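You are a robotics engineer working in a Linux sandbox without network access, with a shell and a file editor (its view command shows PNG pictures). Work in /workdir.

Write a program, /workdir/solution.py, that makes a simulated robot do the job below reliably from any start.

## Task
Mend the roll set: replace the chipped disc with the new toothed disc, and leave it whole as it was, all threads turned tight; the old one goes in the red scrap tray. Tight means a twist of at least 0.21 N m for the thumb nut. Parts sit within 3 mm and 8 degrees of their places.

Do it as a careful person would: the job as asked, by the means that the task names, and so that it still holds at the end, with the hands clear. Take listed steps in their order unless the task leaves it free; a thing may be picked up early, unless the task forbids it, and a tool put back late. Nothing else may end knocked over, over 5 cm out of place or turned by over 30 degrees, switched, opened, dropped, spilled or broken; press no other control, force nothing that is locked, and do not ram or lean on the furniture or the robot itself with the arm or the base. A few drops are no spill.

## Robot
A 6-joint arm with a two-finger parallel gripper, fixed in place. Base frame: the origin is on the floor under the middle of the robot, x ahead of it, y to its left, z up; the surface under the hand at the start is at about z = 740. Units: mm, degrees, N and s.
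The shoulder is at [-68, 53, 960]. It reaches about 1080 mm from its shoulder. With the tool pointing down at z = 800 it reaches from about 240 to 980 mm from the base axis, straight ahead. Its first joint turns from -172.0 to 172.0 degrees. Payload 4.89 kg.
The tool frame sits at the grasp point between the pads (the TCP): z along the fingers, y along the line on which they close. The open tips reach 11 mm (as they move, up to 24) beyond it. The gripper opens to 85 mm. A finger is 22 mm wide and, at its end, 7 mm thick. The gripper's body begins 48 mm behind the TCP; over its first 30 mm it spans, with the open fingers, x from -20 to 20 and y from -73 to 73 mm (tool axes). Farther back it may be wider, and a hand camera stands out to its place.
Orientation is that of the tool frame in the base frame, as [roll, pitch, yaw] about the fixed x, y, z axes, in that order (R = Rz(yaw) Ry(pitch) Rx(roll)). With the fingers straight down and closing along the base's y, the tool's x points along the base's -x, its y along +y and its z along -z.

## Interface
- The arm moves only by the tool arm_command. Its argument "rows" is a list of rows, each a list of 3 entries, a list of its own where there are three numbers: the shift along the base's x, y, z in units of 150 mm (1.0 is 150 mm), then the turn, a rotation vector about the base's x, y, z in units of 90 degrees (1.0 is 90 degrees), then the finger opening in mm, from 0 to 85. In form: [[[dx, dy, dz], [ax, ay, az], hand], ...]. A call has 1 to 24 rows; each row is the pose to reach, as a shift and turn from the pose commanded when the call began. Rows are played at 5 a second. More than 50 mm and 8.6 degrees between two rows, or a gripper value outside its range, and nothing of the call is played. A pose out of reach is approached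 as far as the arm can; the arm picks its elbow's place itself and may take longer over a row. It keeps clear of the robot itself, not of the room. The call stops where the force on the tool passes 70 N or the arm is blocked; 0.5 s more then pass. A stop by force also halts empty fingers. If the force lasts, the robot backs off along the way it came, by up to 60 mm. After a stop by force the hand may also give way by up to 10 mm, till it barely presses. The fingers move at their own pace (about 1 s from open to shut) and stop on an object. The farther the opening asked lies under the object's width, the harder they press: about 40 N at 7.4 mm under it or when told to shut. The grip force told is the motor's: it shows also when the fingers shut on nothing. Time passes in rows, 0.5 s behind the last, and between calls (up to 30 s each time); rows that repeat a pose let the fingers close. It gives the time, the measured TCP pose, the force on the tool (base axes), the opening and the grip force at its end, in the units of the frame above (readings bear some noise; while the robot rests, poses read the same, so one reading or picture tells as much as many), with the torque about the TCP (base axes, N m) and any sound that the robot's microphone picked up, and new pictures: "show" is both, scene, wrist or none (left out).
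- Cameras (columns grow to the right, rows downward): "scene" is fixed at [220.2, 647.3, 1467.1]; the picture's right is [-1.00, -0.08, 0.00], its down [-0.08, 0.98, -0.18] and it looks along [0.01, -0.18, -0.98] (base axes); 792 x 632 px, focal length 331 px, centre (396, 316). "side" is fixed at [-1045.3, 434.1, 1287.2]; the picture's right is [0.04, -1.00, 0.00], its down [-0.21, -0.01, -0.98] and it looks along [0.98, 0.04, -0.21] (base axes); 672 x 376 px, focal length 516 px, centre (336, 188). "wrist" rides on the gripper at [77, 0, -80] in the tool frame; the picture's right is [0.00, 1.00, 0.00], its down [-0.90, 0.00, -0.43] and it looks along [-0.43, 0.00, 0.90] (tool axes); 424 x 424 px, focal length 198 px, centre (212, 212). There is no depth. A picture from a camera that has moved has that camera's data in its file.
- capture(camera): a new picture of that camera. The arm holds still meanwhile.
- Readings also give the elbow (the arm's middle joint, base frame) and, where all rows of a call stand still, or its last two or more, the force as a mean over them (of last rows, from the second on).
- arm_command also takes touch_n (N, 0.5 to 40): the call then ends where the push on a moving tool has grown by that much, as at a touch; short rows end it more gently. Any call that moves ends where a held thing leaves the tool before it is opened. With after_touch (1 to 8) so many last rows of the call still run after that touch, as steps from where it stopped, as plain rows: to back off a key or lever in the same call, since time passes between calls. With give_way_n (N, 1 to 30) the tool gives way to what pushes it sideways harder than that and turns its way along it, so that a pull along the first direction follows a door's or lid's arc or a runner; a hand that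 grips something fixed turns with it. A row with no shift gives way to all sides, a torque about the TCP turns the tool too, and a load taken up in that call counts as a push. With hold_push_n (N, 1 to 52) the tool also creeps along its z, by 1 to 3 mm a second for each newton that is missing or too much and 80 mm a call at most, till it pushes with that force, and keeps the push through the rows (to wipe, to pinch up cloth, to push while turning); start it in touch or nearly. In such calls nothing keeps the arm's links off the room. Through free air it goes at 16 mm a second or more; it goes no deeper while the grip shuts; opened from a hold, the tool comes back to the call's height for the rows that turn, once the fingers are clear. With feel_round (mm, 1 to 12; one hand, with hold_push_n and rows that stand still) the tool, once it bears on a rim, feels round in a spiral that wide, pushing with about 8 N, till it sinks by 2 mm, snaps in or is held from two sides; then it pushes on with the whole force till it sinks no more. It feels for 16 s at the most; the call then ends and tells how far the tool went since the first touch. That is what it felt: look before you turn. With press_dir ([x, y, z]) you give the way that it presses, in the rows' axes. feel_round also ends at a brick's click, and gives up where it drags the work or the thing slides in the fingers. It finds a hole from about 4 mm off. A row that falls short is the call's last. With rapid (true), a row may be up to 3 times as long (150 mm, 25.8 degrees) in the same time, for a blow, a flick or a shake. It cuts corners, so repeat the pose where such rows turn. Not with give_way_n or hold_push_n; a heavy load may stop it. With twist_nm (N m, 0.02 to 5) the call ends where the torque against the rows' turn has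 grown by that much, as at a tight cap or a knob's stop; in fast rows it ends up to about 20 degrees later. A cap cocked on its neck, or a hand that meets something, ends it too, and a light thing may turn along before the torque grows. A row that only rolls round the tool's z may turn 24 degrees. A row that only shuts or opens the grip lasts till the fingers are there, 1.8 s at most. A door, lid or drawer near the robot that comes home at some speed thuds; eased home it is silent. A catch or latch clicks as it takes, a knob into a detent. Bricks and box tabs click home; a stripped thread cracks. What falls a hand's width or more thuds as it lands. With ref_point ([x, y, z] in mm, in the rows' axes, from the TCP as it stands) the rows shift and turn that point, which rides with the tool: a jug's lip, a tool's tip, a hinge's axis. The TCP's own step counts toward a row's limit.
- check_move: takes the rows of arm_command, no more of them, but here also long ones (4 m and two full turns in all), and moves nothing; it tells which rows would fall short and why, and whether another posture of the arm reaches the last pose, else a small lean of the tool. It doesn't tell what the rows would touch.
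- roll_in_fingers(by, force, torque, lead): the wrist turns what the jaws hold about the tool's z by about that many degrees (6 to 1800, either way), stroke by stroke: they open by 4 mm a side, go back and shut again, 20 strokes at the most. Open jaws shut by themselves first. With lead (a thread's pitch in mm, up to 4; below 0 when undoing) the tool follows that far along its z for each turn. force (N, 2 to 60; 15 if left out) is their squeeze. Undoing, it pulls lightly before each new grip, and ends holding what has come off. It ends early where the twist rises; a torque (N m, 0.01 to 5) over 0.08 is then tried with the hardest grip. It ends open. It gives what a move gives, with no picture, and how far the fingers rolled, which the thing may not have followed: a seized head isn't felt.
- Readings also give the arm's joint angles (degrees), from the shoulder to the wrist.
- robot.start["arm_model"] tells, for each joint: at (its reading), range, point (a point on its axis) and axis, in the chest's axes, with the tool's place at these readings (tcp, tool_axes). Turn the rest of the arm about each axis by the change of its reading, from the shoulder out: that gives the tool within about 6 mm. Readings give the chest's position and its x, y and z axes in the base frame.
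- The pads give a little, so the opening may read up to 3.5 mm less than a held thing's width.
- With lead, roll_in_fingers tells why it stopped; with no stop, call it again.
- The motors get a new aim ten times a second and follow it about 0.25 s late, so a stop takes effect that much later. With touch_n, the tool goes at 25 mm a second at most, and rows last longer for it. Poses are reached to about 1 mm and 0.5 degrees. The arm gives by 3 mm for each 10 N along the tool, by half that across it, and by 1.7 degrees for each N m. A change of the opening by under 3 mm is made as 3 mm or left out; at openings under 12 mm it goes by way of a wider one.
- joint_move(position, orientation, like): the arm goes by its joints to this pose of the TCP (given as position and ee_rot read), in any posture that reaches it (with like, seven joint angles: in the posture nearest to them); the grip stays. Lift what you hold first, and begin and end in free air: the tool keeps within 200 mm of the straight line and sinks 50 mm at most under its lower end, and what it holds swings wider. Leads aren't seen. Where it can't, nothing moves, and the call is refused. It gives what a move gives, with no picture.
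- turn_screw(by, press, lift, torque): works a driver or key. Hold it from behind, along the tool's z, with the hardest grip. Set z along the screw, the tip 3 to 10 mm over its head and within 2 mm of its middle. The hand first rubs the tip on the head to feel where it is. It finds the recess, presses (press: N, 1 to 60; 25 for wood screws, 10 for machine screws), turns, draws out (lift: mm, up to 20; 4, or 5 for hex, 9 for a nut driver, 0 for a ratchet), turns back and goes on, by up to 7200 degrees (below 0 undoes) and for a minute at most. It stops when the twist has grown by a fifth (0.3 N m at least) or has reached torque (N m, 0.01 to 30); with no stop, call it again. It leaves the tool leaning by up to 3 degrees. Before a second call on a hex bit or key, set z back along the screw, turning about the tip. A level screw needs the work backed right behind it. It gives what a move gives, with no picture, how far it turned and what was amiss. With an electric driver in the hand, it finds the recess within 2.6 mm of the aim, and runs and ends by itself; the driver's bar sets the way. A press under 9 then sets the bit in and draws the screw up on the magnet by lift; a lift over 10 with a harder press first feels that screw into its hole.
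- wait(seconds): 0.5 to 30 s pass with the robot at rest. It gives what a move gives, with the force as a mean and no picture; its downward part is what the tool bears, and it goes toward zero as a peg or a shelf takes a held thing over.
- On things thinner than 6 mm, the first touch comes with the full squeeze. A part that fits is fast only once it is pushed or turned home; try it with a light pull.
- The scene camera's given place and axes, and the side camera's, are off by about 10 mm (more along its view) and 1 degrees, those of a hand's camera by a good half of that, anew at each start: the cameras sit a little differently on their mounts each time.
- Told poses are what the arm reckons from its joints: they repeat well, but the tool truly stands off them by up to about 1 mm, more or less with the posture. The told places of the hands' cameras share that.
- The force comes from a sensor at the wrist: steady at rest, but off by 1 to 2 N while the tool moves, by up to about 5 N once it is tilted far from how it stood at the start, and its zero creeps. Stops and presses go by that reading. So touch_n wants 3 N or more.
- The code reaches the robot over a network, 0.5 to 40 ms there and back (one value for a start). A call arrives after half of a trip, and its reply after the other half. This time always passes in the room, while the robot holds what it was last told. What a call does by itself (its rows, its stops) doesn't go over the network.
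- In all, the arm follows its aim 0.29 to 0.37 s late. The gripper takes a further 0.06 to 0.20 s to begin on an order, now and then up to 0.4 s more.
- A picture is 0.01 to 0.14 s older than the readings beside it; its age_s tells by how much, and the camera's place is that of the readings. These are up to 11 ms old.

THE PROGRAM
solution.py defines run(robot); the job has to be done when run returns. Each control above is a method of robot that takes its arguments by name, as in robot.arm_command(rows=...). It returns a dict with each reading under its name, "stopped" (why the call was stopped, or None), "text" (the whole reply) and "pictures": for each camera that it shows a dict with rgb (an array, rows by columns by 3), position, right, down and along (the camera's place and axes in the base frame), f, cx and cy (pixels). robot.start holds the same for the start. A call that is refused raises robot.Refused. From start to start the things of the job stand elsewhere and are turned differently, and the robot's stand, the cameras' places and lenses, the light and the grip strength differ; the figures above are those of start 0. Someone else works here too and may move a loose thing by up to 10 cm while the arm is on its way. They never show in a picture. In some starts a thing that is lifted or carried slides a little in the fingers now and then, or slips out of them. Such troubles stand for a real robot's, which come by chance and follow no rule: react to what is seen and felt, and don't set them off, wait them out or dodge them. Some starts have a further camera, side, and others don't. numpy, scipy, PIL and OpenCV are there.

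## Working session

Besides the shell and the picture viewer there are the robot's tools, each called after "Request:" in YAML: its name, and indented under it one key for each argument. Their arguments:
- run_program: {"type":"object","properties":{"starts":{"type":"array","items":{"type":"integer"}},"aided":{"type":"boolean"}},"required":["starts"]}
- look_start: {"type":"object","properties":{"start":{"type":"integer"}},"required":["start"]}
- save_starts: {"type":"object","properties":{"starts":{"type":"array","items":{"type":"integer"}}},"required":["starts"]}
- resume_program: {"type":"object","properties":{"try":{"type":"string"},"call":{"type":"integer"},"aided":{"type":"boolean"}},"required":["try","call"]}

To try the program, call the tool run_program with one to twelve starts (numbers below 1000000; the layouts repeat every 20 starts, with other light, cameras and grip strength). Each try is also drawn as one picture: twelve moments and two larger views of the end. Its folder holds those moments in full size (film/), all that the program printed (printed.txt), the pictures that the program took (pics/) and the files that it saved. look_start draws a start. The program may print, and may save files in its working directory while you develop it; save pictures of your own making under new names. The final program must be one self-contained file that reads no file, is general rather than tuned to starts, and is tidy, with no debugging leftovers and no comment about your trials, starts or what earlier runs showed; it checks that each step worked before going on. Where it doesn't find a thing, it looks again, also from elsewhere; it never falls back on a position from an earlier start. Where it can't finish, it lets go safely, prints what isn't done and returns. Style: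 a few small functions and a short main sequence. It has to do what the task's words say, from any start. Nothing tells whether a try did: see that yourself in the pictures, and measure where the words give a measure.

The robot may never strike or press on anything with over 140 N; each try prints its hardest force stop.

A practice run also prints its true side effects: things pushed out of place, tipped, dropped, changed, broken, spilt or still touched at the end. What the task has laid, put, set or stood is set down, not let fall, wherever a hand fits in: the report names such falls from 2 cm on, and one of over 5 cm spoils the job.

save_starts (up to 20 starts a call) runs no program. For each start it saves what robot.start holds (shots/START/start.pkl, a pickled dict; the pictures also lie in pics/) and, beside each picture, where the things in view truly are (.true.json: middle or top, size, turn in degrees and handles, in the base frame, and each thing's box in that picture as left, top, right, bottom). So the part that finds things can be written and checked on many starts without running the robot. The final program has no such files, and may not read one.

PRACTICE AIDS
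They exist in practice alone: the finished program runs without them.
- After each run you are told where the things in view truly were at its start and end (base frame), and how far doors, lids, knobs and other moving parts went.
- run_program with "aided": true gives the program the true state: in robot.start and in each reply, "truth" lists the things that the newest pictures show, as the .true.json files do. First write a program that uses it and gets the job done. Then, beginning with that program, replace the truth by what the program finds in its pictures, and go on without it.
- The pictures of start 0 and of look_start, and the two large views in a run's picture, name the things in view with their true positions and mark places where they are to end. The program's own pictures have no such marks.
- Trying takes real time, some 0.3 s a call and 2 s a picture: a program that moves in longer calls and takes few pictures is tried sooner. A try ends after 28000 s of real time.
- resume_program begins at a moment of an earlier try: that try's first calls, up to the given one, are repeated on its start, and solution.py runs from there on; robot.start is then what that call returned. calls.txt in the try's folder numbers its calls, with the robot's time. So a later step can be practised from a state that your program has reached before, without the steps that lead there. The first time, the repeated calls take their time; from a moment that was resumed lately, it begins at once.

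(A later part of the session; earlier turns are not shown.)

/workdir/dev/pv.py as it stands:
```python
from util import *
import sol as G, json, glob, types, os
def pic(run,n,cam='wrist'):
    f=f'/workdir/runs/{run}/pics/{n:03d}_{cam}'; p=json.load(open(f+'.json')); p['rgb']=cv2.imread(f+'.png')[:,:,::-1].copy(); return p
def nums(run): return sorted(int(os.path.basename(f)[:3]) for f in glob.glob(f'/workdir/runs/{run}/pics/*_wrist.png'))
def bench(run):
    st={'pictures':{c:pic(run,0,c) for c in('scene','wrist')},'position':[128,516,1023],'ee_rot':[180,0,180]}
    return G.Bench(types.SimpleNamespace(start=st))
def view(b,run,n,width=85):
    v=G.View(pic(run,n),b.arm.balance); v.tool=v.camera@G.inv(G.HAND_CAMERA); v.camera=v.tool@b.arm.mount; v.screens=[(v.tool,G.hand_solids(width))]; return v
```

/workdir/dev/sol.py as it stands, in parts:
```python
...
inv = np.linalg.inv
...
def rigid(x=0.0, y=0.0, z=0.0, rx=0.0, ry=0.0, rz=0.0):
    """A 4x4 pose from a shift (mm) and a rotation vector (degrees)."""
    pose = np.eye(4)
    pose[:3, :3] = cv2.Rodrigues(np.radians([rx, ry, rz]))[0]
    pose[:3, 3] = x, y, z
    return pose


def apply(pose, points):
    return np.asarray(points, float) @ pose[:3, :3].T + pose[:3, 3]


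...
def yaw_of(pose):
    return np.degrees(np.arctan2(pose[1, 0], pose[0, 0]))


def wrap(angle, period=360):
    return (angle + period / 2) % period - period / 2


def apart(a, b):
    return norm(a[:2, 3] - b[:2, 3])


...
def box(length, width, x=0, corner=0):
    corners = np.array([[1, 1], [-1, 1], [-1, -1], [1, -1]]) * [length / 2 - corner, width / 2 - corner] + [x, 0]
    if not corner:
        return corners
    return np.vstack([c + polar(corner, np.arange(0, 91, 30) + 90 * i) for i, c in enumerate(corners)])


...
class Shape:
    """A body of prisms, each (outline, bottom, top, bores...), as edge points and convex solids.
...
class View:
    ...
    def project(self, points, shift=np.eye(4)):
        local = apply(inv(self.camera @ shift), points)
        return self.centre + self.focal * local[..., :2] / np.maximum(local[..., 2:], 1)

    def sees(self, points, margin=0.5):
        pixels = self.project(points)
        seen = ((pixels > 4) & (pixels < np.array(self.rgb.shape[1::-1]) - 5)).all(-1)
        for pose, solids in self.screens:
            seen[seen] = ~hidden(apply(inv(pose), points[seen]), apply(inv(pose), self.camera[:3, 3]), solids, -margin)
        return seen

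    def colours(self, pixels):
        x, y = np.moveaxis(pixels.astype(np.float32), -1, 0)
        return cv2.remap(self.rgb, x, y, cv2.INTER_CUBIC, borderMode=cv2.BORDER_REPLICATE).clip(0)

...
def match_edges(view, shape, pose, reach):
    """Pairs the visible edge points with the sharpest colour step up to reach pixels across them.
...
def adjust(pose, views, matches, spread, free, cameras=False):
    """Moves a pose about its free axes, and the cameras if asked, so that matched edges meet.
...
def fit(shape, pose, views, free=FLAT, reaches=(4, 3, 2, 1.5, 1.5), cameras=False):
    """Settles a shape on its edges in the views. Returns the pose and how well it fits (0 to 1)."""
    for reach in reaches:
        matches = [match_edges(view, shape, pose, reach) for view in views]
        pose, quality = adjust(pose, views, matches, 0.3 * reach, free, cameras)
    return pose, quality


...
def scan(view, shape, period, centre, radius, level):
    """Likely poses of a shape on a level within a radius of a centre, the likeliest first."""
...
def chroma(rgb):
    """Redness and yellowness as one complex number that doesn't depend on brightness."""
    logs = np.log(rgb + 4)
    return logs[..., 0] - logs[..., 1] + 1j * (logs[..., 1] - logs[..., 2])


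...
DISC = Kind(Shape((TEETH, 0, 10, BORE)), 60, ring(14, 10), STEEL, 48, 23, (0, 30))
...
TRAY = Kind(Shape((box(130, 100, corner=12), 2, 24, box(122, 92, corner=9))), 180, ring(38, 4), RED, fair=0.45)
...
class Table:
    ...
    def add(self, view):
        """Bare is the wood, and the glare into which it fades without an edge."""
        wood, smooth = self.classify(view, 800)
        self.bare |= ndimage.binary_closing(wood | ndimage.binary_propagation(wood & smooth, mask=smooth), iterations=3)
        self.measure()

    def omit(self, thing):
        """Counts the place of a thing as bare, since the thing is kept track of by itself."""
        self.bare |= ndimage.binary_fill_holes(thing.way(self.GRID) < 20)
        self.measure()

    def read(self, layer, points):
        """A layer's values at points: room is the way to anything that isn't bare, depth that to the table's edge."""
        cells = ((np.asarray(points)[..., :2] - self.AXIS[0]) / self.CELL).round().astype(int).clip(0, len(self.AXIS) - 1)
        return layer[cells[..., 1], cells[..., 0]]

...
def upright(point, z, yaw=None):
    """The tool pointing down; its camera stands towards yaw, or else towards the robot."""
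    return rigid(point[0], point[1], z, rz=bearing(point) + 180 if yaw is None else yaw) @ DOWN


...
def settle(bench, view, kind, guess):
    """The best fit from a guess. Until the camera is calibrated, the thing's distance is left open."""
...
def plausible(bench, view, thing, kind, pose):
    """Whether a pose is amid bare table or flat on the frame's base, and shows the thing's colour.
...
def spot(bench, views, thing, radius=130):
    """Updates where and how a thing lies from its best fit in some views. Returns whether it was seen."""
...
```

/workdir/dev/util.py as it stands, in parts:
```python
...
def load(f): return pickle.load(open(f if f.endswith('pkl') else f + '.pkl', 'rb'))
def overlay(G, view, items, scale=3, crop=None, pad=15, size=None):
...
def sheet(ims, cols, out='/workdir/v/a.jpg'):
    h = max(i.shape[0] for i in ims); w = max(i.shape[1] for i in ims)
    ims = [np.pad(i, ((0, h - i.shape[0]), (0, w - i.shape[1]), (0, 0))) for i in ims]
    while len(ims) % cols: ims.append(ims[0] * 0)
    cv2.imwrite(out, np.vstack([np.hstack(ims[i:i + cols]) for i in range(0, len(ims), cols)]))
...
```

View /workdir/v/a.jpg

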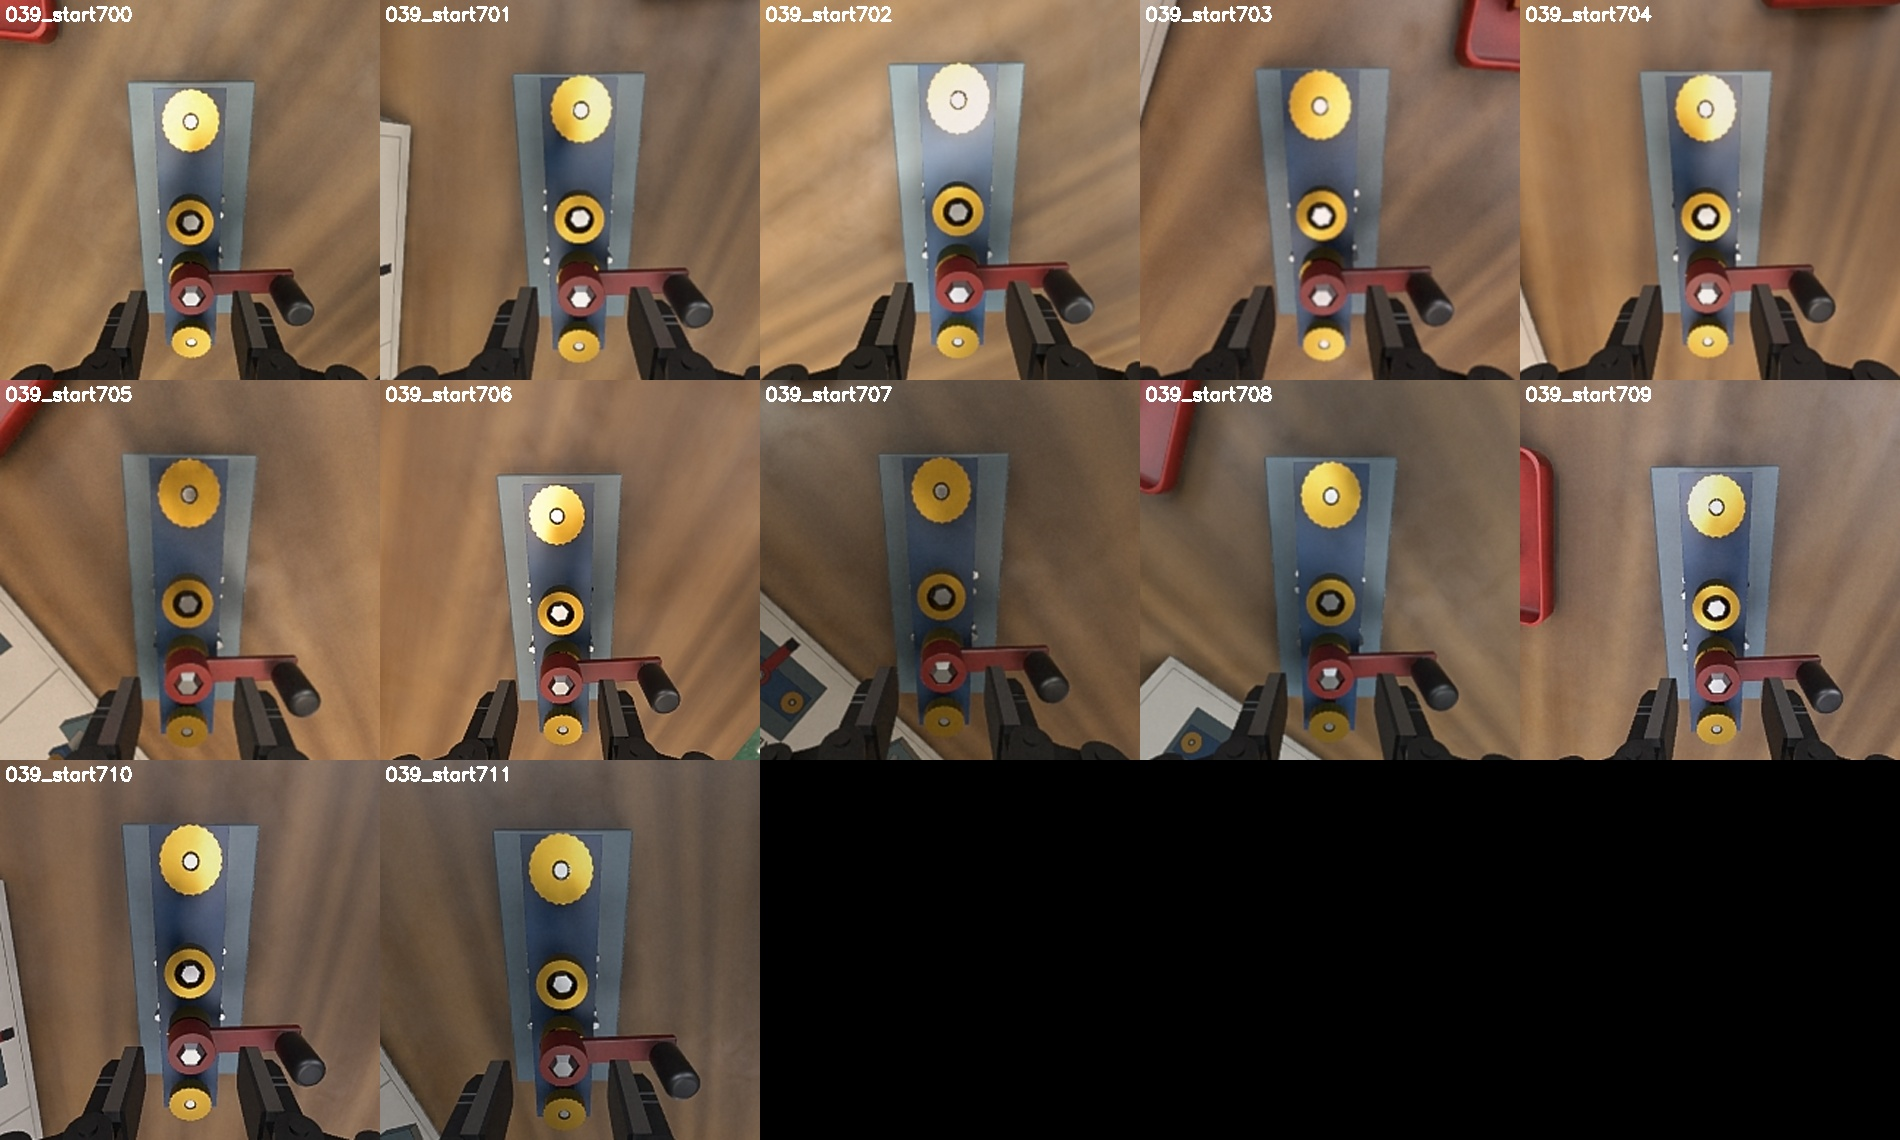

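```bash
cd /workdir/dev; cat > traylow.py <<'E'
from pv import *
T={700:(802,464,-19),701:(675,429,-27),702:(617,263,-10),703:(666,373,-12),704:(597,454,-40),705:(605,473,-36),706:(728,518,-48),707:(629,388,-48),708:(716,390,-25),709:(683,436,-46),710:(825,458,-77),711:(871,374,-24)}
ims=[]
for s,(x,y,a) in T.items():
    run=f'039_start{s}'; b=bench(run); out=[]
    for n in nums(run):
        p=json.load(open(f'/workdir/runs/{run}/pics/{n:03d}_wrist.json'))
        cam=np.eye(4); cam[:3]=np.transpose([p[k] for k in('right','down','along','position')]); tool=cam@G.inv(G.HAND_CAMERA)
        if n>100 and np.hypot(tool[0,3]-x,tool[1,3]-y)<70:
            out.append((n,*np.round(tool[:3,3]-[x,y,0]).astype(int).tolist()))
            if tool[2,3]<830:
                v=view(b,run,n,48); ims.append(overlay(G,v,[(G.TRAY.shape,G.rigid(x,y,740,rz=a))],2,[0,0,424,424],size=400))
    print(s,out)
sheet(ims,4,'/workdir/v/b.jpg')
E
python3 traylow.py
```

```text
700 [(225, 0, 1, 801), (233, -1, 1, 900)]
701 [(241, 4, 0, 801), (250, 4, 0, 899)]
702 [(228, 2, 3, 801), (236, 0, -1, 899)]
703 [(223, 0, 2, 801), (232, -7, 21, 900)]
704 [(220, 0, 0, 801), (229, 0, 0, 899)]
705 [(259, 3, -1, 801), (267, 0, -5, 900)]
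706 [(225, 1, 1, 801), (233, 3, 1, 900)]
707 [(302, 0, 2, 801), (310, -1, 3, 899)]
708 [(226, 1, -1, 801), (235, -1, 0, 900)]
709 [(220, 2, -1, 801), (228, 0, 2, 900)]
710 [(220, -1, 0, 800), (228, -2, 1, 900)]
711 [(222, -1, 0, 800), (230, -1, 1, 899)]
```

View /workdir/v/b.jpg

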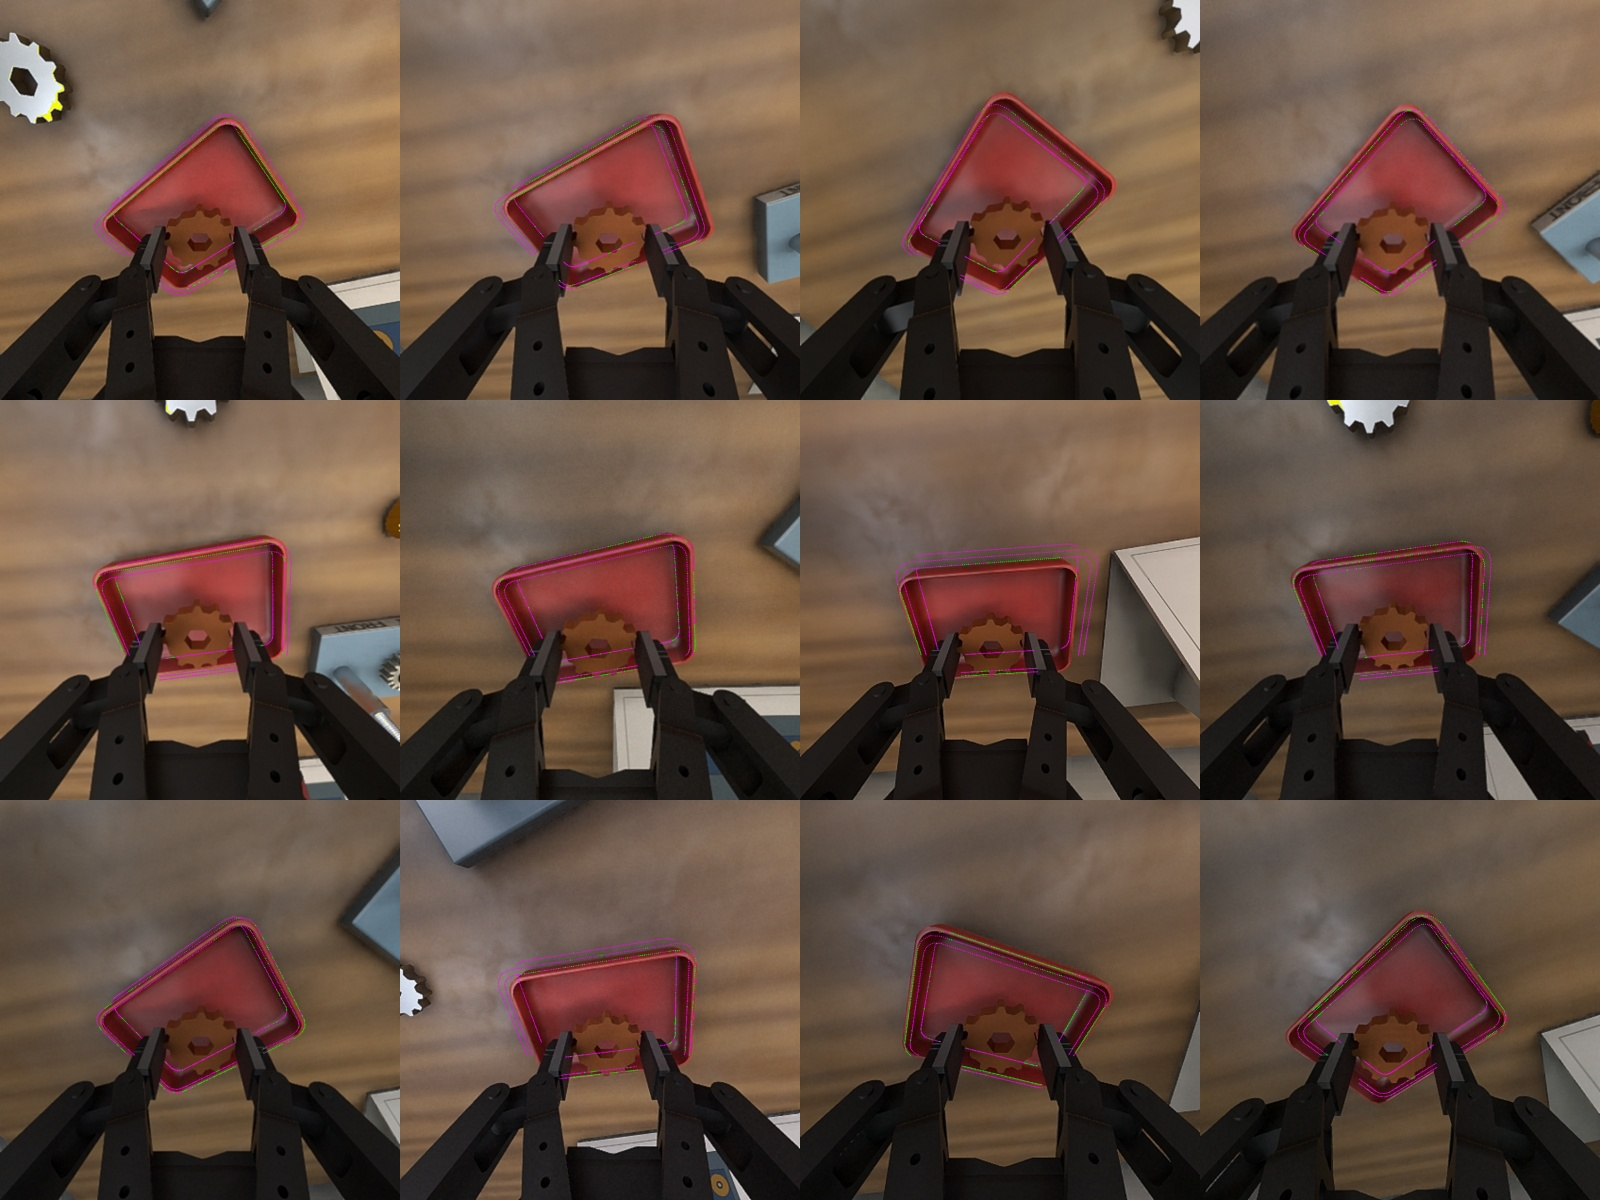

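```bash
cd /workdir/dev; python3 - <<'E'
import json,glob
seen={}
for f in sorted(glob.glob('/workdir/shots/*/pics/*scene*.true.json')+glob.glob('/workdir/shots/*/*scene*.true.json')):
    d=json.load(open(f)); d=d if isinstance(d,list) else d.get('things',d)
    for t in d:
        if 'tray' in json.dumps(t): seen.setdefault(f.split('/')[3],[]).append({k:v for k,v in t.items() if k in('name','size','label')})
for k,v in list(seen.items())[:24]: print(k,v)
E
ls -la sol.py; cat build.py
```

```text
0 [{'name': 'red scrap tray', 'size': [124.0, 94.0]}]
1 [{'name': 'red scrap tray', 'size': [124.0, 94.0]}]
10 [{'name': 'red scrap tray', 'size': [124.0, 94.0]}]
11 [{'name': 'red scrap tray', 'size': [124.0, 94.0]}]
12 [{'name': 'red scrap tray', 'size': [124.0, 94.0]}]
13 [{'name': 'red scrap tray', 'size': [124.0, 94.0]}]
14 [{'name': 'red scrap tray', 'size': [124.0, 94.0]}]
15 [{'name': 'red scrap tray', 'size': [124.0, 94.0]}, {'name': 'scrap tray', 'size': [130.0, 100.0, 25.0]}]
16 [{'name': 'red scrap tray', 'size': [124.0, 94.0]}, {'name': 'scrap tray', 'size': [130.0, 100.0, 25.0]}]
17 [{'name': 'red scrap tray', 'size': [124.0, 94.0]}, {'name': 'scrap tray', 'size': [130.0, 100.0, 25.0]}]
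18 [{'name': 'red scrap tray', 'size': [124.0, 94.0]}, {'name': 'scrap tray', 'size': [130.0, 100.0, 25.0]}]
19 [{'name': 'red scrap tray', 'size': [124.0, 94.0]}]
2 [{'name': 'red scrap tray', 'size': [124.0, 94.0]}]
3 [{'name': 'red scrap tray', 'size': [124.0, 94.0]}, {'name': 'scrap tray', 'size': [130.0, 100.0, 25.0]}]
4 [{'name': 'red scrap tray', 'size': [124.0, 94.0]}]
5 [{'name': 'red scrap tray', 'size': [124.0, 94.0]}]
6 [{'name': 'red scrap tray', 'size': [124.0, 94.0]}]
7 [{'name': 'red scrap tray', 'size': [124.0, 94.0]}]
8 [{'name': 'red scrap tray', 'size': [124.0, 94.0]}]
9 [{'name': 'red scrap tray', 'size': [124.0, 94.0]}, {'name': 'scrap tray', 'size': [130.0, 100.0, 25.0]}]
-rw-r--r-- 1 agent agent 58041 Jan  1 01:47 sol.py
import sys,os
d='/workdir/dev/'
s=''.join(open(d+f).read() for f in ('p1_vision.py','p2_things.py','p3_job.py'))
open(d+'sol.py','w').write(s)
if 'final' not in sys.argv:
    s+=open(d+'hook.py').read().replace('_DROP = 0.0','_DROP = '+(sys.argv[1] if sys.argv[1:] else '0.0')).replace('_TOPPLE = ()','_TOPPLE = '+repr(sys.argv[2:]))
    for k,v in (('REPLAY','None'),('UNTIL','0'),('BESIDE','0')): s=s.replace(f'_{k} = {v}\n',f'_{k} = {os.environ.get(k,v)}\n')
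open('/workdir/solution.py','w').write(s); print(len(s.splitlines()),'lines')
```

```bash
cd /workdir/dev; cat > traylow2.py <<'E'
from pv import *
import pickle
T={700:(802,464,-19),701:(675,429,-27),702:(617,263,-10),703:(666,373,-12),704:(597,454,-40),705:(605,473,-36),706:(728,518,-48),707:(629,388,-48),708:(716,390,-25),709:(683,436,-46),710:(825,458,-77),711:(871,374,-24)}
F={700:(584,381,-14),701:(544,613,-34),702:(357,520,14),703:(527,541,-9),704:(502,648,-42),705:(427,606,-77),706:(384,387,-25),707:(509,599,-85),708:(560,532,-89),709:(539,318,-33),710:(557,503,-43),711:(598,460,-57)}
L={700:225,701:241,702:228,703:223,704:220,705:259,706:225,707:302,708:226,709:220,710:220,711:222}
out={}
for s,(x,y,a) in F.items():
    run=f'039_start{s}'; b=bench(run); shape=b.frame.kind.shape
    vs=[view(b,run,n) for n in nums(run) if 0<n<60]
    for v in vs:
        if abs(v.tool[2,3]-1130)<5: b.table.add(v)
    vs=[v for v in vs if 915<v.tool[2,3]<975 and np.hypot(v.tool[0,3]-x,v.tool[1,3]-y)<100][:5]
    ms=[]
    for v in vs:
        p,q=G.settle(b,v,b.frame.kind,G.rigid(x,y,740,rz=a)); p,q=G.fit(shape,p,[v],range(6)); ms.append(G.match_edges(v,shape,p,2))
    p,_=G.adjust(G.rigid(x,y,740,rz=a),vs,ms,5,G.FLAT,cameras=True); p,q=G.fit(shape,p,vs,cameras=True)
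    b.arm.mount=G.inv(vs[0].tool)@vs[0].camera; b.frame.pose=p; b.best_fit=q; b.calibrated=True
    v=view(b,run,L[s],48); v.screens.append((v.tool@G.inv(G.upright((0,0),23,0)),G.DISC.shape.solids))
    tx,ty,ta=T[s]; b.tray.pose=true=G.rigid(tx,ty,740,rz=ta); b.table.omit(b.tray)
    out[s]=(v,true,q,view(b,run,[n for n in nums(run) if n>L[s]][0],59))
    fs=[G.settle(b,v,G.TRAY,g) for g in [true,*G.scan(v,G.TRAY.shape,180,true[:2,3],130,740)[:6]]]
    print(s,len(vs),round(q,2),[(round(f[1]/q,2),round(G.apart(f[0],true)),round(G.wrap(G.yaw_of(f[0])-ta,180))) for f in fs])
pickle.dump(out,open('traylow.pkl','wb'))
ims=[overlay(G,v,[(G.TRAY.shape,G.fit(G.TRAY.shape,t,[v])[0])],4,size=600) for s,(v,t,q,_) in out.items() if s in(700,703,704,706,709,711)]
sheet(ims,3,'/workdir/v/b.jpg')
E
python3 traylow2.py
```

```text
700 5 0.81 [(0.61, 1, 0), (0.57, 2, 0), (0.32, 19, -87), (0.18, 98, 1), (0.24, 114, 90), (0.22, 31, 90), (0.15, 109, 6)]
701 5 0.76 [(0.59, 1, 0), (0.45, 1, 1), (0.24, 17, -88), (0.18, 125, 2), (0.19, 109, 90), (0.14, 99, 3), (0.22, 115, 89)]
702 5 0.76 [(0.53, 1, 0), (0.46, 3, 1), (0.27, 23, -86), (0.13, 59, 3), (0.22, 94, 0), (0.37, 111, 90), (0.25, 127, -2)]
703 5 0.69 [(0.64, 1, 0), (0.64, 1, 0), (0.32, 22, -86), (0.28, 110, -86), (0.25, 20, 90), (0.31, 113, -86), (0.24, 129, 1)]
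704 5 0.74 [(0.57, 0, 0), (0.51, 4, -1), (0.33, 12, -88), (0.25, 126, 3), (0.24, 127, -1), (0.22, 113, -87), (0.25, 118, -89)]
705 5 0.7 [(0.69, 1, 0), (0.54, 4, 0), (0.35, 16, -90), (0.21, 109, 88), (0.15, 110, -87), (0.21, 123, 0), (0.37, 100, 0)]
706 5 0.31 [(0.64, 1, 0), (0.99, 3, 3), (0.6, 16, -86), (0.7, 17, 8), (0.9, 163, -50), (0.57, 107, -88), (0.59, 36, -82)]
707 5 0.73 [(0.56, 1, 0), (0.58, 3, 0), (0.28, 13, -87), (0.15, 100, 2), (0.42, 186, 51), (0.14, 102, -3), (0.1, 133, -21)]
708 5 0.73 [(0.49, 1, -2), (0.56, 1, 0), (0.47, 19, -90), (0.17, 127, -2), (0.19, 115, -90), (0.18, 44, 5), (0.2, 111, -90)]
709 5 0.81 [(0.66, 2, 0), (0.54, 3, 0), (0.09, 71, 2), (0.3, 99, 0), (0.14, 167, 4), (0.08, 55, -84), (0.14, 35, -75)]
710 5 0.78 [(0.58, 2, 0), (0.57, 3, 0), (0.17, 101, -4), (0.19, 110, 90), (0.17, 126, 0), (0.15, 106, -5), (0.21, 110, -88)]
711 5 0.75 [(0.65, 1, 0), (0.65, 1, 0), (0.37, 21, -85), (0.36, 95, 0), (0.24, 112, 89), (0.25, 25, 88), (0.25, 101, 2)]
```

View /workdir/v/b.jpg

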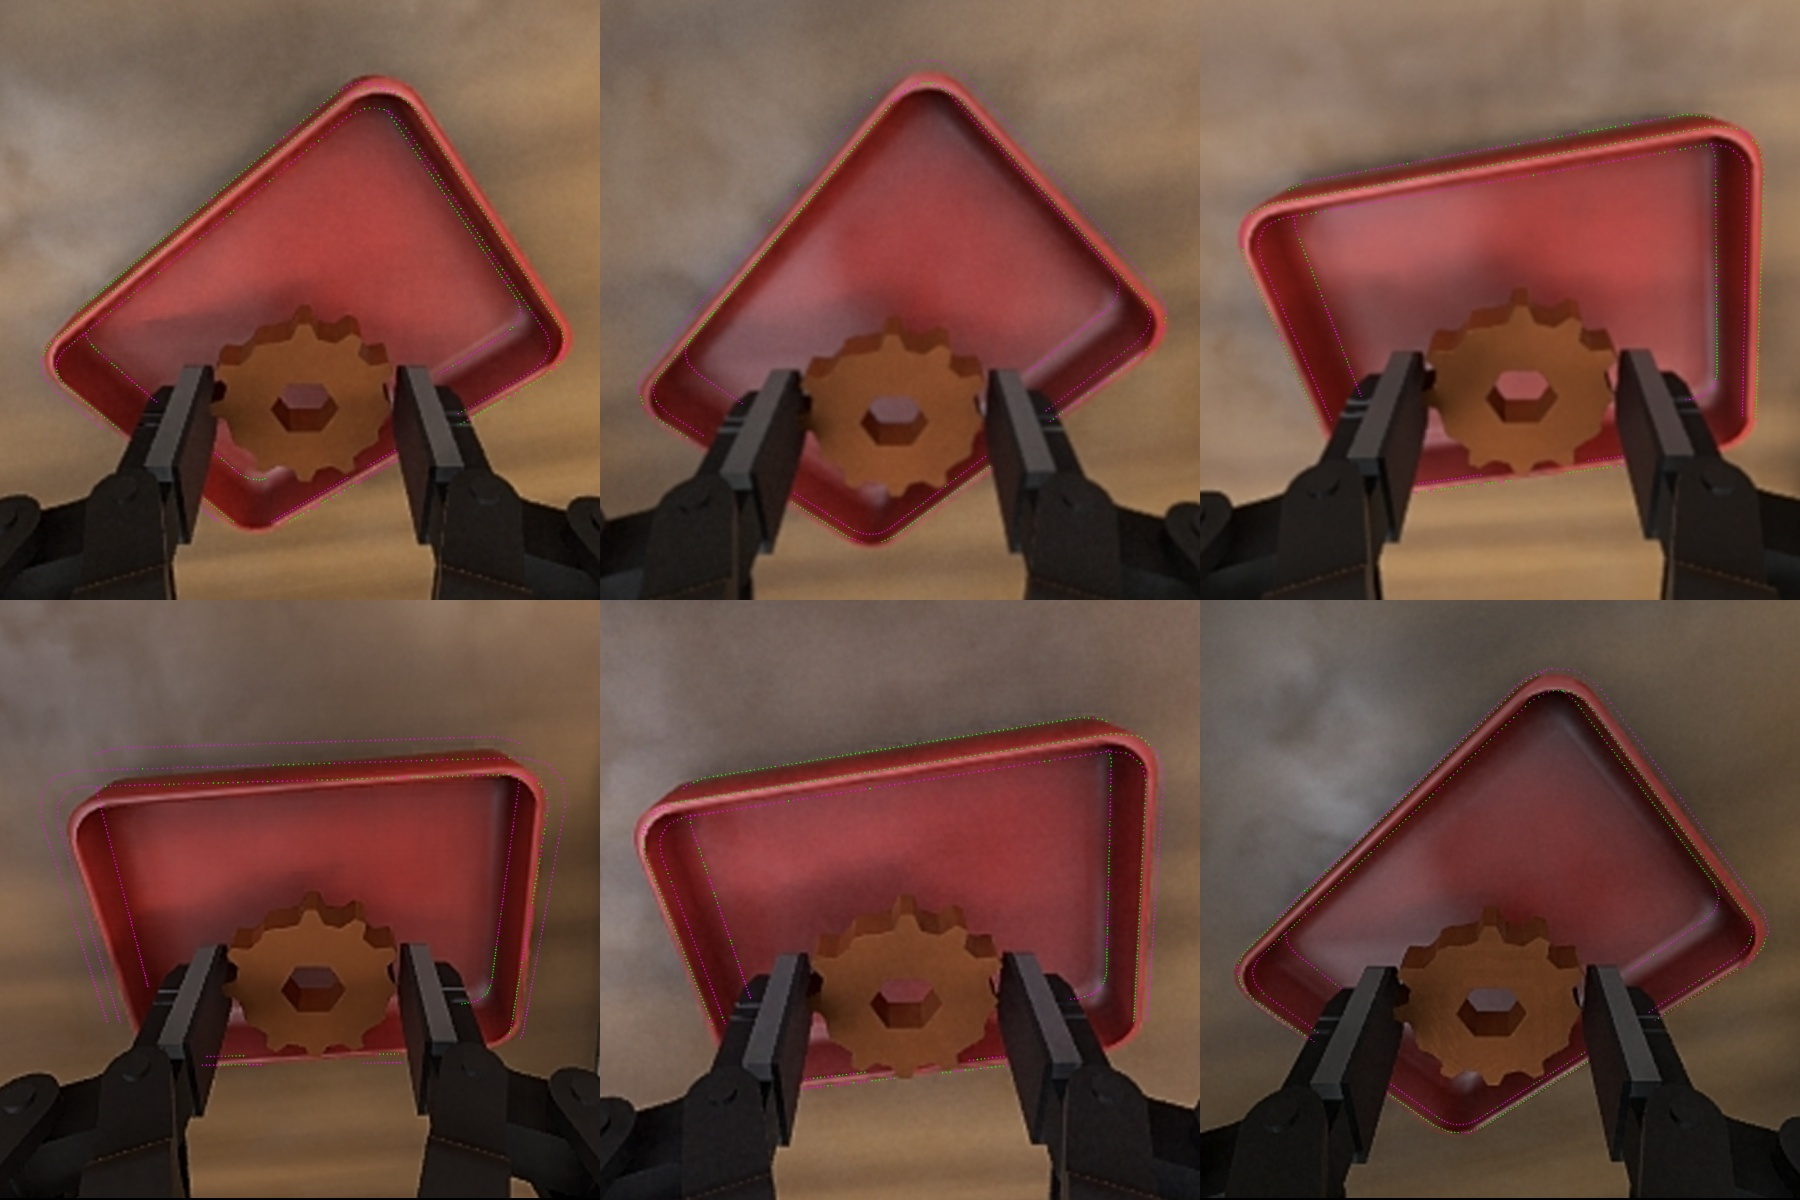

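```bash
cd /workdir/dev; cat > traylow3.py <<'E'
exec(open('traylow2.py').read().split("out={}")[0])
for s,(x,y,a) in F.items():
    if s==706: continue
    run=f'039_start{s}'; b=bench(run); shape=b.frame.kind.shape
    vs=[view(b,run,n) for n in nums(run) if 0<n<60]
    hi=[v for v in vs if abs(v.tool[2,3]-1130)<5]
    for v in hi: b.table.add(v)
    vs=[v for v in vs if 915<v.tool[2,3]<975 and np.hypot(v.tool[0,3]-x,v.tool[1,3]-y)<100][:5]
    ms=[]
    for v in vs:
        p,q=G.settle(b,v,b.frame.kind,G.rigid(x,y,740,rz=a)); p,q=G.fit(shape,p,[v],range(6)); ms.append(G.match_edges(v,shape,p,2))
    p,_=G.adjust(G.rigid(x,y,740,rz=a),vs,ms,5,G.FLAT,cameras=True); p,q=G.fit(shape,p,vs,cameras=True)
    b.arm.mount=G.inv(vs[0].tool)@vs[0].camera; b.frame.pose=p; b.best_fit=q; b.calibrated=True
    for v in hi: v.camera=v.tool@b.arm.mount
    tx,ty,ta=T[s]; true=G.rigid(tx,ty,740,rz=ta)
    d=lambda p:(round(G.apart(p,true),1),round(G.wrap(G.yaw_of(p)-ta,180),1))
    G.spot(b,hi[2:],b.tray,550); b.table.omit(b.tray); known=b.tray.pose
    v=view(b,run,L[s],48); v.screens.append((v.tool@G.inv(G.upright((0,0),23,0)),G.DISC.shape.solids))
    f=G.settle(b,v,G.TRAY,known)
    face=G.apply(f[0],G.TRAY.face); seen=v.sees(face); rgb=np.median(v.colours(v.project(face[seen])[None])[0],0)
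    print(s,'known',d(known),'fit',d(f[0]),round(f[1]/q,2),'plaus',G.plausible(b,v,b.tray,G.TRAY,f[0]),'seen',round(seen.mean(),2),rgb.round(),np.round(G.chroma(rgb),2),G.spot(b,[v],b.tray),d(b.tray.pose))
E
python3 traylow3.py
```

```text
700 known (np.float64(0.6), np.float64(-0.1)) fit (np.float64(1.2), np.float64(-0.1)) 0.61 plaus True seen 0.58 [164.  69.  64.] (0.84+0.06j) True (np.float64(1.2), np.float64(-0.1))
701 known (np.float64(3.9), np.float64(1.2)) fit (np.float64(3.3), np.float64(-0.4)) 0.63 plaus True seen 0.58 [159.  72.  70.] (0.76+0.02j) True (np.float64(3.3), np.float64(-0.4))
702 known (np.float64(3.4), np.float64(-0.1)) fit (np.float64(3.5), np.float64(-0.3)) 0.54 plaus True seen 0.61 [146.  70.  66.] (0.71+0.05j) True (np.float64(3.5), np.float64(-0.3))
703 known (np.float64(1.4), np.float64(-0.2)) fit (np.float64(2.2), np.float64(0.0)) 0.55 plaus True seen 0.58 [155.  69.  66.] (0.78+0.03j) True (np.float64(2.2), np.float64(0.0))
704 known (np.float64(1.2), np.float64(-0.4)) fit (np.float64(2.4), np.float64(-0.3)) 0.56 plaus True seen 0.58 [161.  72.  69.] (0.78+0.04j) True (np.float64(2.4), np.float64(-0.3))
705 known (np.float64(3.2), np.float64(0.3)) fit (np.float64(3.1), np.float64(-0.0)) 0.46 plaus True seen 0.61 [148.  61.  56.] (0.85+0.08j) True (np.float64(4.9), np.float64(0.5))
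707 known (np.float64(1.1), np.float64(-0.4)) fit (np.float64(2.7), np.float64(-0.4)) 0.53 plaus True seen 0.61 [105.  47.  45.] (0.77+0.04j) True (np.float64(2.7), np.float64(-0.4))
708 known (np.float64(1.2), np.float64(0.2)) fit (np.float64(1.1), np.float64(0.4)) 0.61 plaus True seen 0.61 [122.  53.  53.] (0.79+0.01j) True (np.float64(1.1), np.float64(0.4))
709 known (np.float64(0.9), np.float64(-0.2)) fit (np.float64(2.0), np.float64(-0.4)) 0.66 plaus True seen 0.61 [139.  57.  58.] (0.85-0.01j) True (np.float64(2.0), np.float64(-0.4))
710 known (np.float64(0.5), np.float64(-0.3)) fit (np.float64(1.6), np.float64(0.0)) 0.59 plaus True seen 0.58 [109.  45.  46.] (0.84-0.03j) True (np.float64(1.6), np.float64(0.0))
711 known (np.float64(1.7), np.float64(0.2)) fit (np.float64(1.4), np.float64(0.5)) 0.66 plaus True seen 0.58 [110.  54.  55.] (0.68-0.01j) True (np.float64(0.4), np.float64(0.6))
```

```bash
cd /workdir/dev; cat > traytune.py <<'E'
from pv import *
import pickle
D=pickle.load(open('traylow.pkl','rb')); D.pop(706)
def shape(p):
    o,c,z0,z1,t=p
    return G.Shape((G.box(130+o,100+o,corner=c),z0,z1,G.box(130+o-2*t,100+o-2*t,corner=c-3)))
def score(p,show=False):
    S=shape(p); a=[];h=[];w=[]
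    for s,(v,t,q,v2) in D.items():
        a.append(G.fit(S,G.rigid(1,-1.5)@t,[v])[1]/q); h.append(G.fit(S,t,[v2])[1]/q)
        if show: w.append(max(G.fit(S,t@G.rigid(dx,dy),[v])[1]/q for dx,dy in((25,0),(-25,0),(0,20),(0,-20))))
    if show: print(p,'low',np.round(a,2),'high',np.round(h,2),'shifted',np.round(w,2))
    return np.mean(a)+0.5*np.mean(h)
p=[0,12,2,24,4]; score(p,True); best=score(p)
for it in range(3):
    for i,d in enumerate([1,2,1.5,1,0.5]):
        for sg in(1,-1):
            while True:
                n=list(p); n[i]+=sg*d/(1+(it>0))
                if n[2]<0: break
                sc=score(n)
                if sc>best+0.002: p,best=n,sc
                else: break
    score(p,True)
E
time python3 traytune.py
```

```text
[0, 12, 2, 24, 4] low [0.61 0.57 0.51 0.62 0.56 0.67 0.53 0.66 0.64 0.59 0.67] high [0.79 0.63 0.72 0.63 0.85 0.7  0.9  0.63 0.79 0.84 0.87] shifted [0.35 0.38 0.35 0.51 0.31 0.37 0.29 0.46 0.36 0.38 0.43]
[-1.0, 10.0, 2, 25.0, 4] low [0.64 0.6  0.49 0.83 0.55 0.67 0.56 0.7  0.62 0.49 0.63] high [0.85 0.74 0.78 0.7  0.75 0.69 0.9  0.86 0.78 0.76 0.74] shifted [0.38 0.38 0.36 0.53 0.34 0.35 0.28 0.47 0.31 0.38 0.44]
[-1.0, 10.0, 2, 24.5, 3.5] low [0.69 0.59 0.59 0.71 0.6  0.75 0.64 0.68 0.64 0.62 0.68] high [0.8  0.7  0.8  0.74 0.79 0.82 0.92 0.68 0.8  0.79 0.93] shifted [0.44 0.38 0.32 0.51 0.32 0.43 0.38 0.49 0.34 0.44 0.43]
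[-1.0, 11.0, 5.75, 24.5, 3.5] low [0.65 0.67 0.57 0.72 0.77 0.8  0.79 0.63 0.67 0.62 0.71] high [0.88 0.85 0.71 0.73 0.88 0.97 0.94 0.82 0.88 0.76 0.99] shifted [0.39 0.37 0.32 0.52 0.4  0.44 0.45 0.5  0.38 0.4  0.46]
real	0m38.580s
user	0m38.547s
sys	0m0.096s
```

```bash
cd /workdir/dev; cat hook.py; cat ed.py; awk '{printf "%s:%s%s ", $1,$2,substr($4,1,1)}' ../runs/039_start707/calls.txt | cut -c1-2600
```

```text
# ======================= development hook (not part of the final program)
import pickle as _pk, functools as _ft, traceback as _tb, time as _time
np.set_printoptions(suppress=True, linewidth=220, precision=2)
_LOG = open('log.txt', 'w'); _REC = []; _S = dict(depth=0, t=0, pic=0, call=0)
def _v(T): return None if T is None else np.round([*T[:3, 3], *turn_of(T)], 2)
def _p(T): return None if T is None else np.round([*T[:3, 3], yaw_of(T)], 2)
def _log(*a): print(f"{_S['t']:6.1f} #{_S['call']:<3d}" + ' ' * _S['depth'], *a, file=_LOG); _LOG.flush()
_DROP = 0.0
_RNG = None
_REPLAY = None
_UNTIL = 0
_BESIDE = 0
class _Robot:
    def __init__(s, robot):
        s._r = robot; s.start = robot.start; s.Refused = robot.Refused; s.old = []
        if _REPLAY:
            d = _pk.load(open(f'/workdir/runs/{_REPLAY[0]}/rec.pkl', 'rb')); s.start = d['start']; s.old = d['calls'][:_REPLAY[1]]
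            for n, k, r in s.old:
                for p in r['pictures'].values(): p['rgb'] = cv2.imdecode(p['rgb'], 1)
    def __getattr__(s, name):
        def call(**kw):
            arm = _S.get('arm'); drop = None
            if _DROP and name == 'arm_command' and arm and arm.part and len(kw['rows']) > 1 and not {'hold_push_n', 'twist_nm'} & set(kw) and _S.get('n', 0) < 12:
                hit = np.flatnonzero(_RNG.random(len(kw['rows'])) < _DROP * (0.25 if 'touch_n' in kw else 1))
                if len(hit) and _S.setdefault('per', {}).get(arm.part.name, 0) < 3:
                    drop = k = int(hit[0]); _S['n'] = _S.get('n', 0) + 1; _S['per'][arm.part.name] = _S['per'].get(arm.part.name, 0) + 1
                    kw['rows'] = [row if i < k else [row[0], row[1], arm.opening + 22] for i, row in enumerate(kw['rows'][:k + 4])]
            if s.old:
                n0, k0, r = s.old.pop(0); drop = None; assert n0 == name, 'replay differs'
            elif _UNTIL and _S['call'] > _UNTIL: raise RuntimeError('enough')
            else: r = getattr(s._r, name)(**kw)
            if drop is not None: r = dict(r, stopped='the held thing left the tool'); _log('DROP', arm.part.name, r['position'])
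            _S['call'] += 1; _S['t'] = r.get('t', _S['t'])
            c = dict(r); c['pictures'] = {k: {**p, 'rgb': cv2.imencode('.png', p['rgb'])[1]} for k, p in (r.get('pictures') or {}).items()}
            _REC.append((name, kw, c))
            if name == 'capture': _log('PIC', len(_REC) - 1)
            elif name == 'check_move':
                if not _S.get('cm') or 'short' in r['text']: _S['cm'] = 1; _log('check', {k: v for k, v in r.items() if k != 'truth'})
            else:
                o = {k: v for k, v in kw.items() if k != 'rows'}; snd = [l for l in r['text'].split('\n') if 'sound' in l.lower() or 'heard' in l.lower()]
                _log('.', len(kw.get('rows', [])), o or '', r['position'], r['ee_rot'], 'F', r['wrist_force'], 'T', r['ft_torque'][2], 'w', r['width'], r['grasp_force'], 'j7', r['joint angles'][-1], (r['stopped'] or '')[:90], *snd)
            return r
        return call
def _wrap(name, show=None):
    f = globals()[name]
    @_ft.wraps(f)
    def g(*a, **k):
        th = [x.name for x in a if isinstance(x, Thing)]
        if not show: _log('>', name, *th)
        _S['depth'] += 1
        try: r = f(*a, **k)
        except Setback as e: _log('!! SETBACK', name, e); raise
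        finally: _S['depth'] -= 1
        if show: _log('=', name, *th, show(r, *a))
        return r
    globals()[name] = g
_fit = fit
def fit(*a, **k):
    r = _fit(*a, **k); _S['fit'] = (a[1], r); return r
def _lastfit(): g, (p, q) = _S['fit']; return f'moved {_v(inv(g) @ p)} q {q:.2f}'
_ch = check_hold
def check_hold(*a):
    try: return _ch(*a)
    finally: _log('= hold', _lastfit())
for _n in 'survey search transfer pick_seated park scrap install unscrew screw_down stand_up recover inspect withdraw'.split(): _wrap(_n)
_wrap('sightings', lambda r, b, v, t, k, g: f'{len(g)} guesses ' + (f'K{t.upright.fallen.index(k)} ' if k in t.upright.fallen else '') + ' '.join(f'{q:.2f} {_p(p)}' for p, q, _ in sorted(r, key=lambda s: -s[1])[:2]) + ('' if r or not g else ' last ' + _lastfit()))
_wrap('calibrate', lambda r, b: f'mount {_v(inv(HAND_CAMERA) @ b.arm.mount)} frame {_v(b.frame.pose)} best {b.best_fit:.2f}')
_wrap('pick_loose', lambda r, b, p: f'hold {_v(DOWN @ b.arm.hold)} ' + _lastfit())
def _os(r, b, v, p):
    s = b.frame.pose @ p.seat; t, q = _fit(p.kind.shape, s, [v], (2, 5), (2, 1.5, 1.5)); return f'{r} rel {q / b.best_fit:.2f} dz {t[2, 3] - s[2, 3]:.1f} colour {looks_like(v, p.kind, t)}'
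_wrap('on_seat', _os)
_wrap('pick_loose')
_wrap('insert', lambda r, arm, goal: f'off {_v(inv(goal) @ arm.measured())}')
_wrap('tighten', lambda r, arm, zero, aim: f'{r} twist {arm.reading["ft_torque"][2] - zero:.2f}')
_look = Arm.look
def _lk(self, place=None):
    _S['arm'] = self
    v = _look(self, place); _REC[-1][2]['mine'] = dict(tool=v.tool, mount=self.mount, width=self.reading['width'], part=self.part and self.part.name, hold=self.hold, balance=self.balance); return v
Arm.look = _lk
_run = run
def run(robot):
    global _RNG
    t0 = _time.process_time(); _RNG = np.random.default_rng(1 if _REPLAY else int(robot.start['pictures']['wrist']['rgb'].sum()) + 1)
    try: _run(_Robot(robot))
    except Exception: print(_tb.format_exc()[-600:] if "enough" not in _tb.format_exc()[-20:] else "cut off")
    _pk.dump(dict(start=robot.start, calls=_REC), open('rec.pkl', 'wb'))
    print('end t', _S['t'], 'cpu', round(_time.process_time() - t0))
_TOPPLE = ()
_park = park
def park(bench, part):
    arm = bench.arm
    if any(n in part.name for n in _TOPPLE) and part.name not in _S.setdefault('toppled', []):
        _S['toppled'].append(part.name); p = parking_place(bench, part)
        g = upright(p, TABLE + 75, bearing(p) + 180 + _RNG.uniform(-25, 25))
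        carry(bench, g); arm.move(g @ rigid(ry=-45) @ rigid(rz=_RNG.uniform(-30, 30) + (80 if part.kind is CRANK else 0)))
        arm.move(rigid(*arm.aim[:3, 3]) @ rigid(0, 0, 0, *(20 * polar(1, bearing(p) - 90)), 0) @ rigid(*-arm.aim[:3, 3]) @ arm.aim)
        _log('TOPPLE', part.name, arm.reading['position'], arm.reading['ee_rot'])
        try: arm.grip(part.kind.width + 22)
        finally:
            held, arm.part = arm.part, None
            arm.move(raised(arm.aim, 60)); arm.move(raised(g, 60))
    if _BESIDE and part.kind in (PLATE, CRANK) and part.name not in _S.setdefault('beside', []):
        _S['beside'].append(part.name); f = bench.frame.pose
        if part.kind is PLATE: want = f @ rigid(_RNG.uniform(-25, 25), -_RNG.uniform(58, 74), _RNG.choice([30, 110]), rz=_RNG.uniform(-3, 3))
        else: want = f @ rigid(_RNG.uniform(-40, 40), -_RNG.uniform(60, 64), 12, rz=_RNG.choice([0, 180]) + _RNG.uniform(-3, 3))
        g = within_roll(want @ inv(arm.hold))
        carry(bench, at_height(g, TRAVEL)); arm.move(at_height(g, max(g[2, 3], 790)), 15); _log('BESIDE', part.name, _v(inv(f) @ g @ arm.hold))
        try: arm.grip(part.kind.width + 14)
        finally: arm.part = None
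    return _park(bench, part)
park.__name__ = 'park'
def sub(f,*pairs):
    f='/workdir/dev/'+{1:'p1_vision.py',2:'p2_things.py',3:'p3_job.py',4:'hook.py'}.get(f,f); s=open(f).read()
    for a,b in zip(pairs[::2],pairs[1::2]):
        assert s.count(a)==1,(f,a,s.count(a)); s=s.replace(a,b)
    open(f,'w').write(s)
1:4.5a 2:4.6c 3:8.8a 4:8.8c 5:11.4a 6:11.4c 7:15.2a 8:15.2c 9:20.5a 10:20.5c 11:24.2a 12:24.3c 13:27.1a 14:27.1c 15:29.5a 16:29.5c 17:55.8a 18:55.8c 19:60.5a 20:60.5c 21:65.6a 22:65.6c 23:72.3a 24:72.3c 25:99.9a 26:101.1a 27:101.2c 28:134.2a 29:134.2c 30:136.0a 31:136.9a 32:137.7a 33:139.6a 34:141.7a 35:143.9a 36:146.5a 37:149.0a 38:149.8a 39:152.3a 40:153.6a 41:155.6a 42:156.4a 43:156.5c 44:158.1a 45:158.2c 46:163.5a 47:165.3a 48:166.4a 49:167.2a 50:169.1a 51:170.3a 52:173.8a 53:175.0a 54:178.4a 55:179.7a 56:183.1a 57:184.2a 58:187.6a 59:189.0a 60:192.5a 61:193.5a 62:196.9a 63:198.4a 64:201.8a 65:203.1a 66:206.5a 67:207.9a 68:211.4a 69:212.6a 70:216.1a 71:217.5a 72:220.9a 73:222.0a 74:223.4a 75:224.8a 76:226.6a 77:228.0a 78:231.7a 79:231.7c 80:233.4a 81:233.4c 82:238.7a 83:240.6a 84:241.6a 85:242.5a 86:244.3a 87:245.8a 88:249.2a 89:250.4a 90:253.9a 91:255.1a 92:258.6a 93:259.6a 94:263.0a 95:264.5a 96:267.9a 97:269.0a 98:272.4a 99:273.6a 100:277.1a 101:278.3a 102:281.8a 103:283.0a 104:286.4a 105:287.5a 106:291.1a 107:292.3a 108:295.8a 109:296.8a 110:298.2a 111:301.7a 112:306.3a 113:307.2a 114:309.7a 115:310.9a 116:313.0a 117:313.8a 118:313.8c 119:315.7a 120:315.7c 121:320.9a 122:323.2a 123:324.2a 124:325.1a 125:326.9a 126:328.4a 127:331.8a 128:333.1a 129:336.5a 130:337.9a 131:341.4a 132:342.4a 133:345.9a 134:347.3a 135:350.7a 136:352.0a 137:355.4a 138:356.9a 139:360.3a 140:361.5a 141:365.0a 142:366.2a 143:369.6a 144:370.7a 145:374.2a 146:375.5a 147:379.2a 148:380.2a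 149:381.6a 150:383.1a 151:385.5a 152:386.9a 153:390.1a 154:390.1c 155:391.7a 156:391.7c 157:397.0a 158:399.2a 159:400.2a 160:401.1a 161:402.9a 162:404.2a 163:407.6a 164:408.9a 165:412.4a 166:413.8a 167:417.3a 168:418.3a 169:421.8a 170:423.0a 171:426.4a 172:427.5a 173:430.9a 174:432.4a 175:435.8a 176:437.0a 177:440.6a 178:441.8a 179:445.3a 180:446.5a 181:449.9a 182:451.2a 183:454.6a 184:455.7a 185:457.0a 186:460.9a 187:464.9a 188:465.8a 189:468.2a 190:469.3a 191:471.3a 192:472.1a 193:472.2c 194:474.4a 195:474.5c 196:475.9a 197:476.9a 198:477.8a 199:479.6a 200:481.0a 201:484.5a 202:488.8a 203:490.1a 204:490.9a 205:493.3a 206:494.5a 207:496.6a 208:497.4a 209:497.4c 210:500.6a 211:500.6c 212:502.6a 213:503.6a 214:504.5a 215:506.3a 216:507.6a 217:511.5a 218:515.3a 219:517.8a 220:518.6a 221:520.9a 222:522.2a 223:524.2a 224:525.1a 225:525.1c 226:527.6a 227:527.6c 228:528.6a 229:529.7a 230:530.5a 231:532.4a 232:533.8a 233:536.7a 234:540.0a 235:542.4a 236:543.2a 237:545.5a 238:546.7a 239:548.8a 240:549.6a 241:549.6c 242:551.9a 243:551.9c 244:553.0a 245:554.0a 246:554.9a 247:556.7a 248:558.1a 249:560.1
```

```bash
cd /workdir/dev; UNTIL=112 python3 build.py 0.0
```

```text
1376 lines
```

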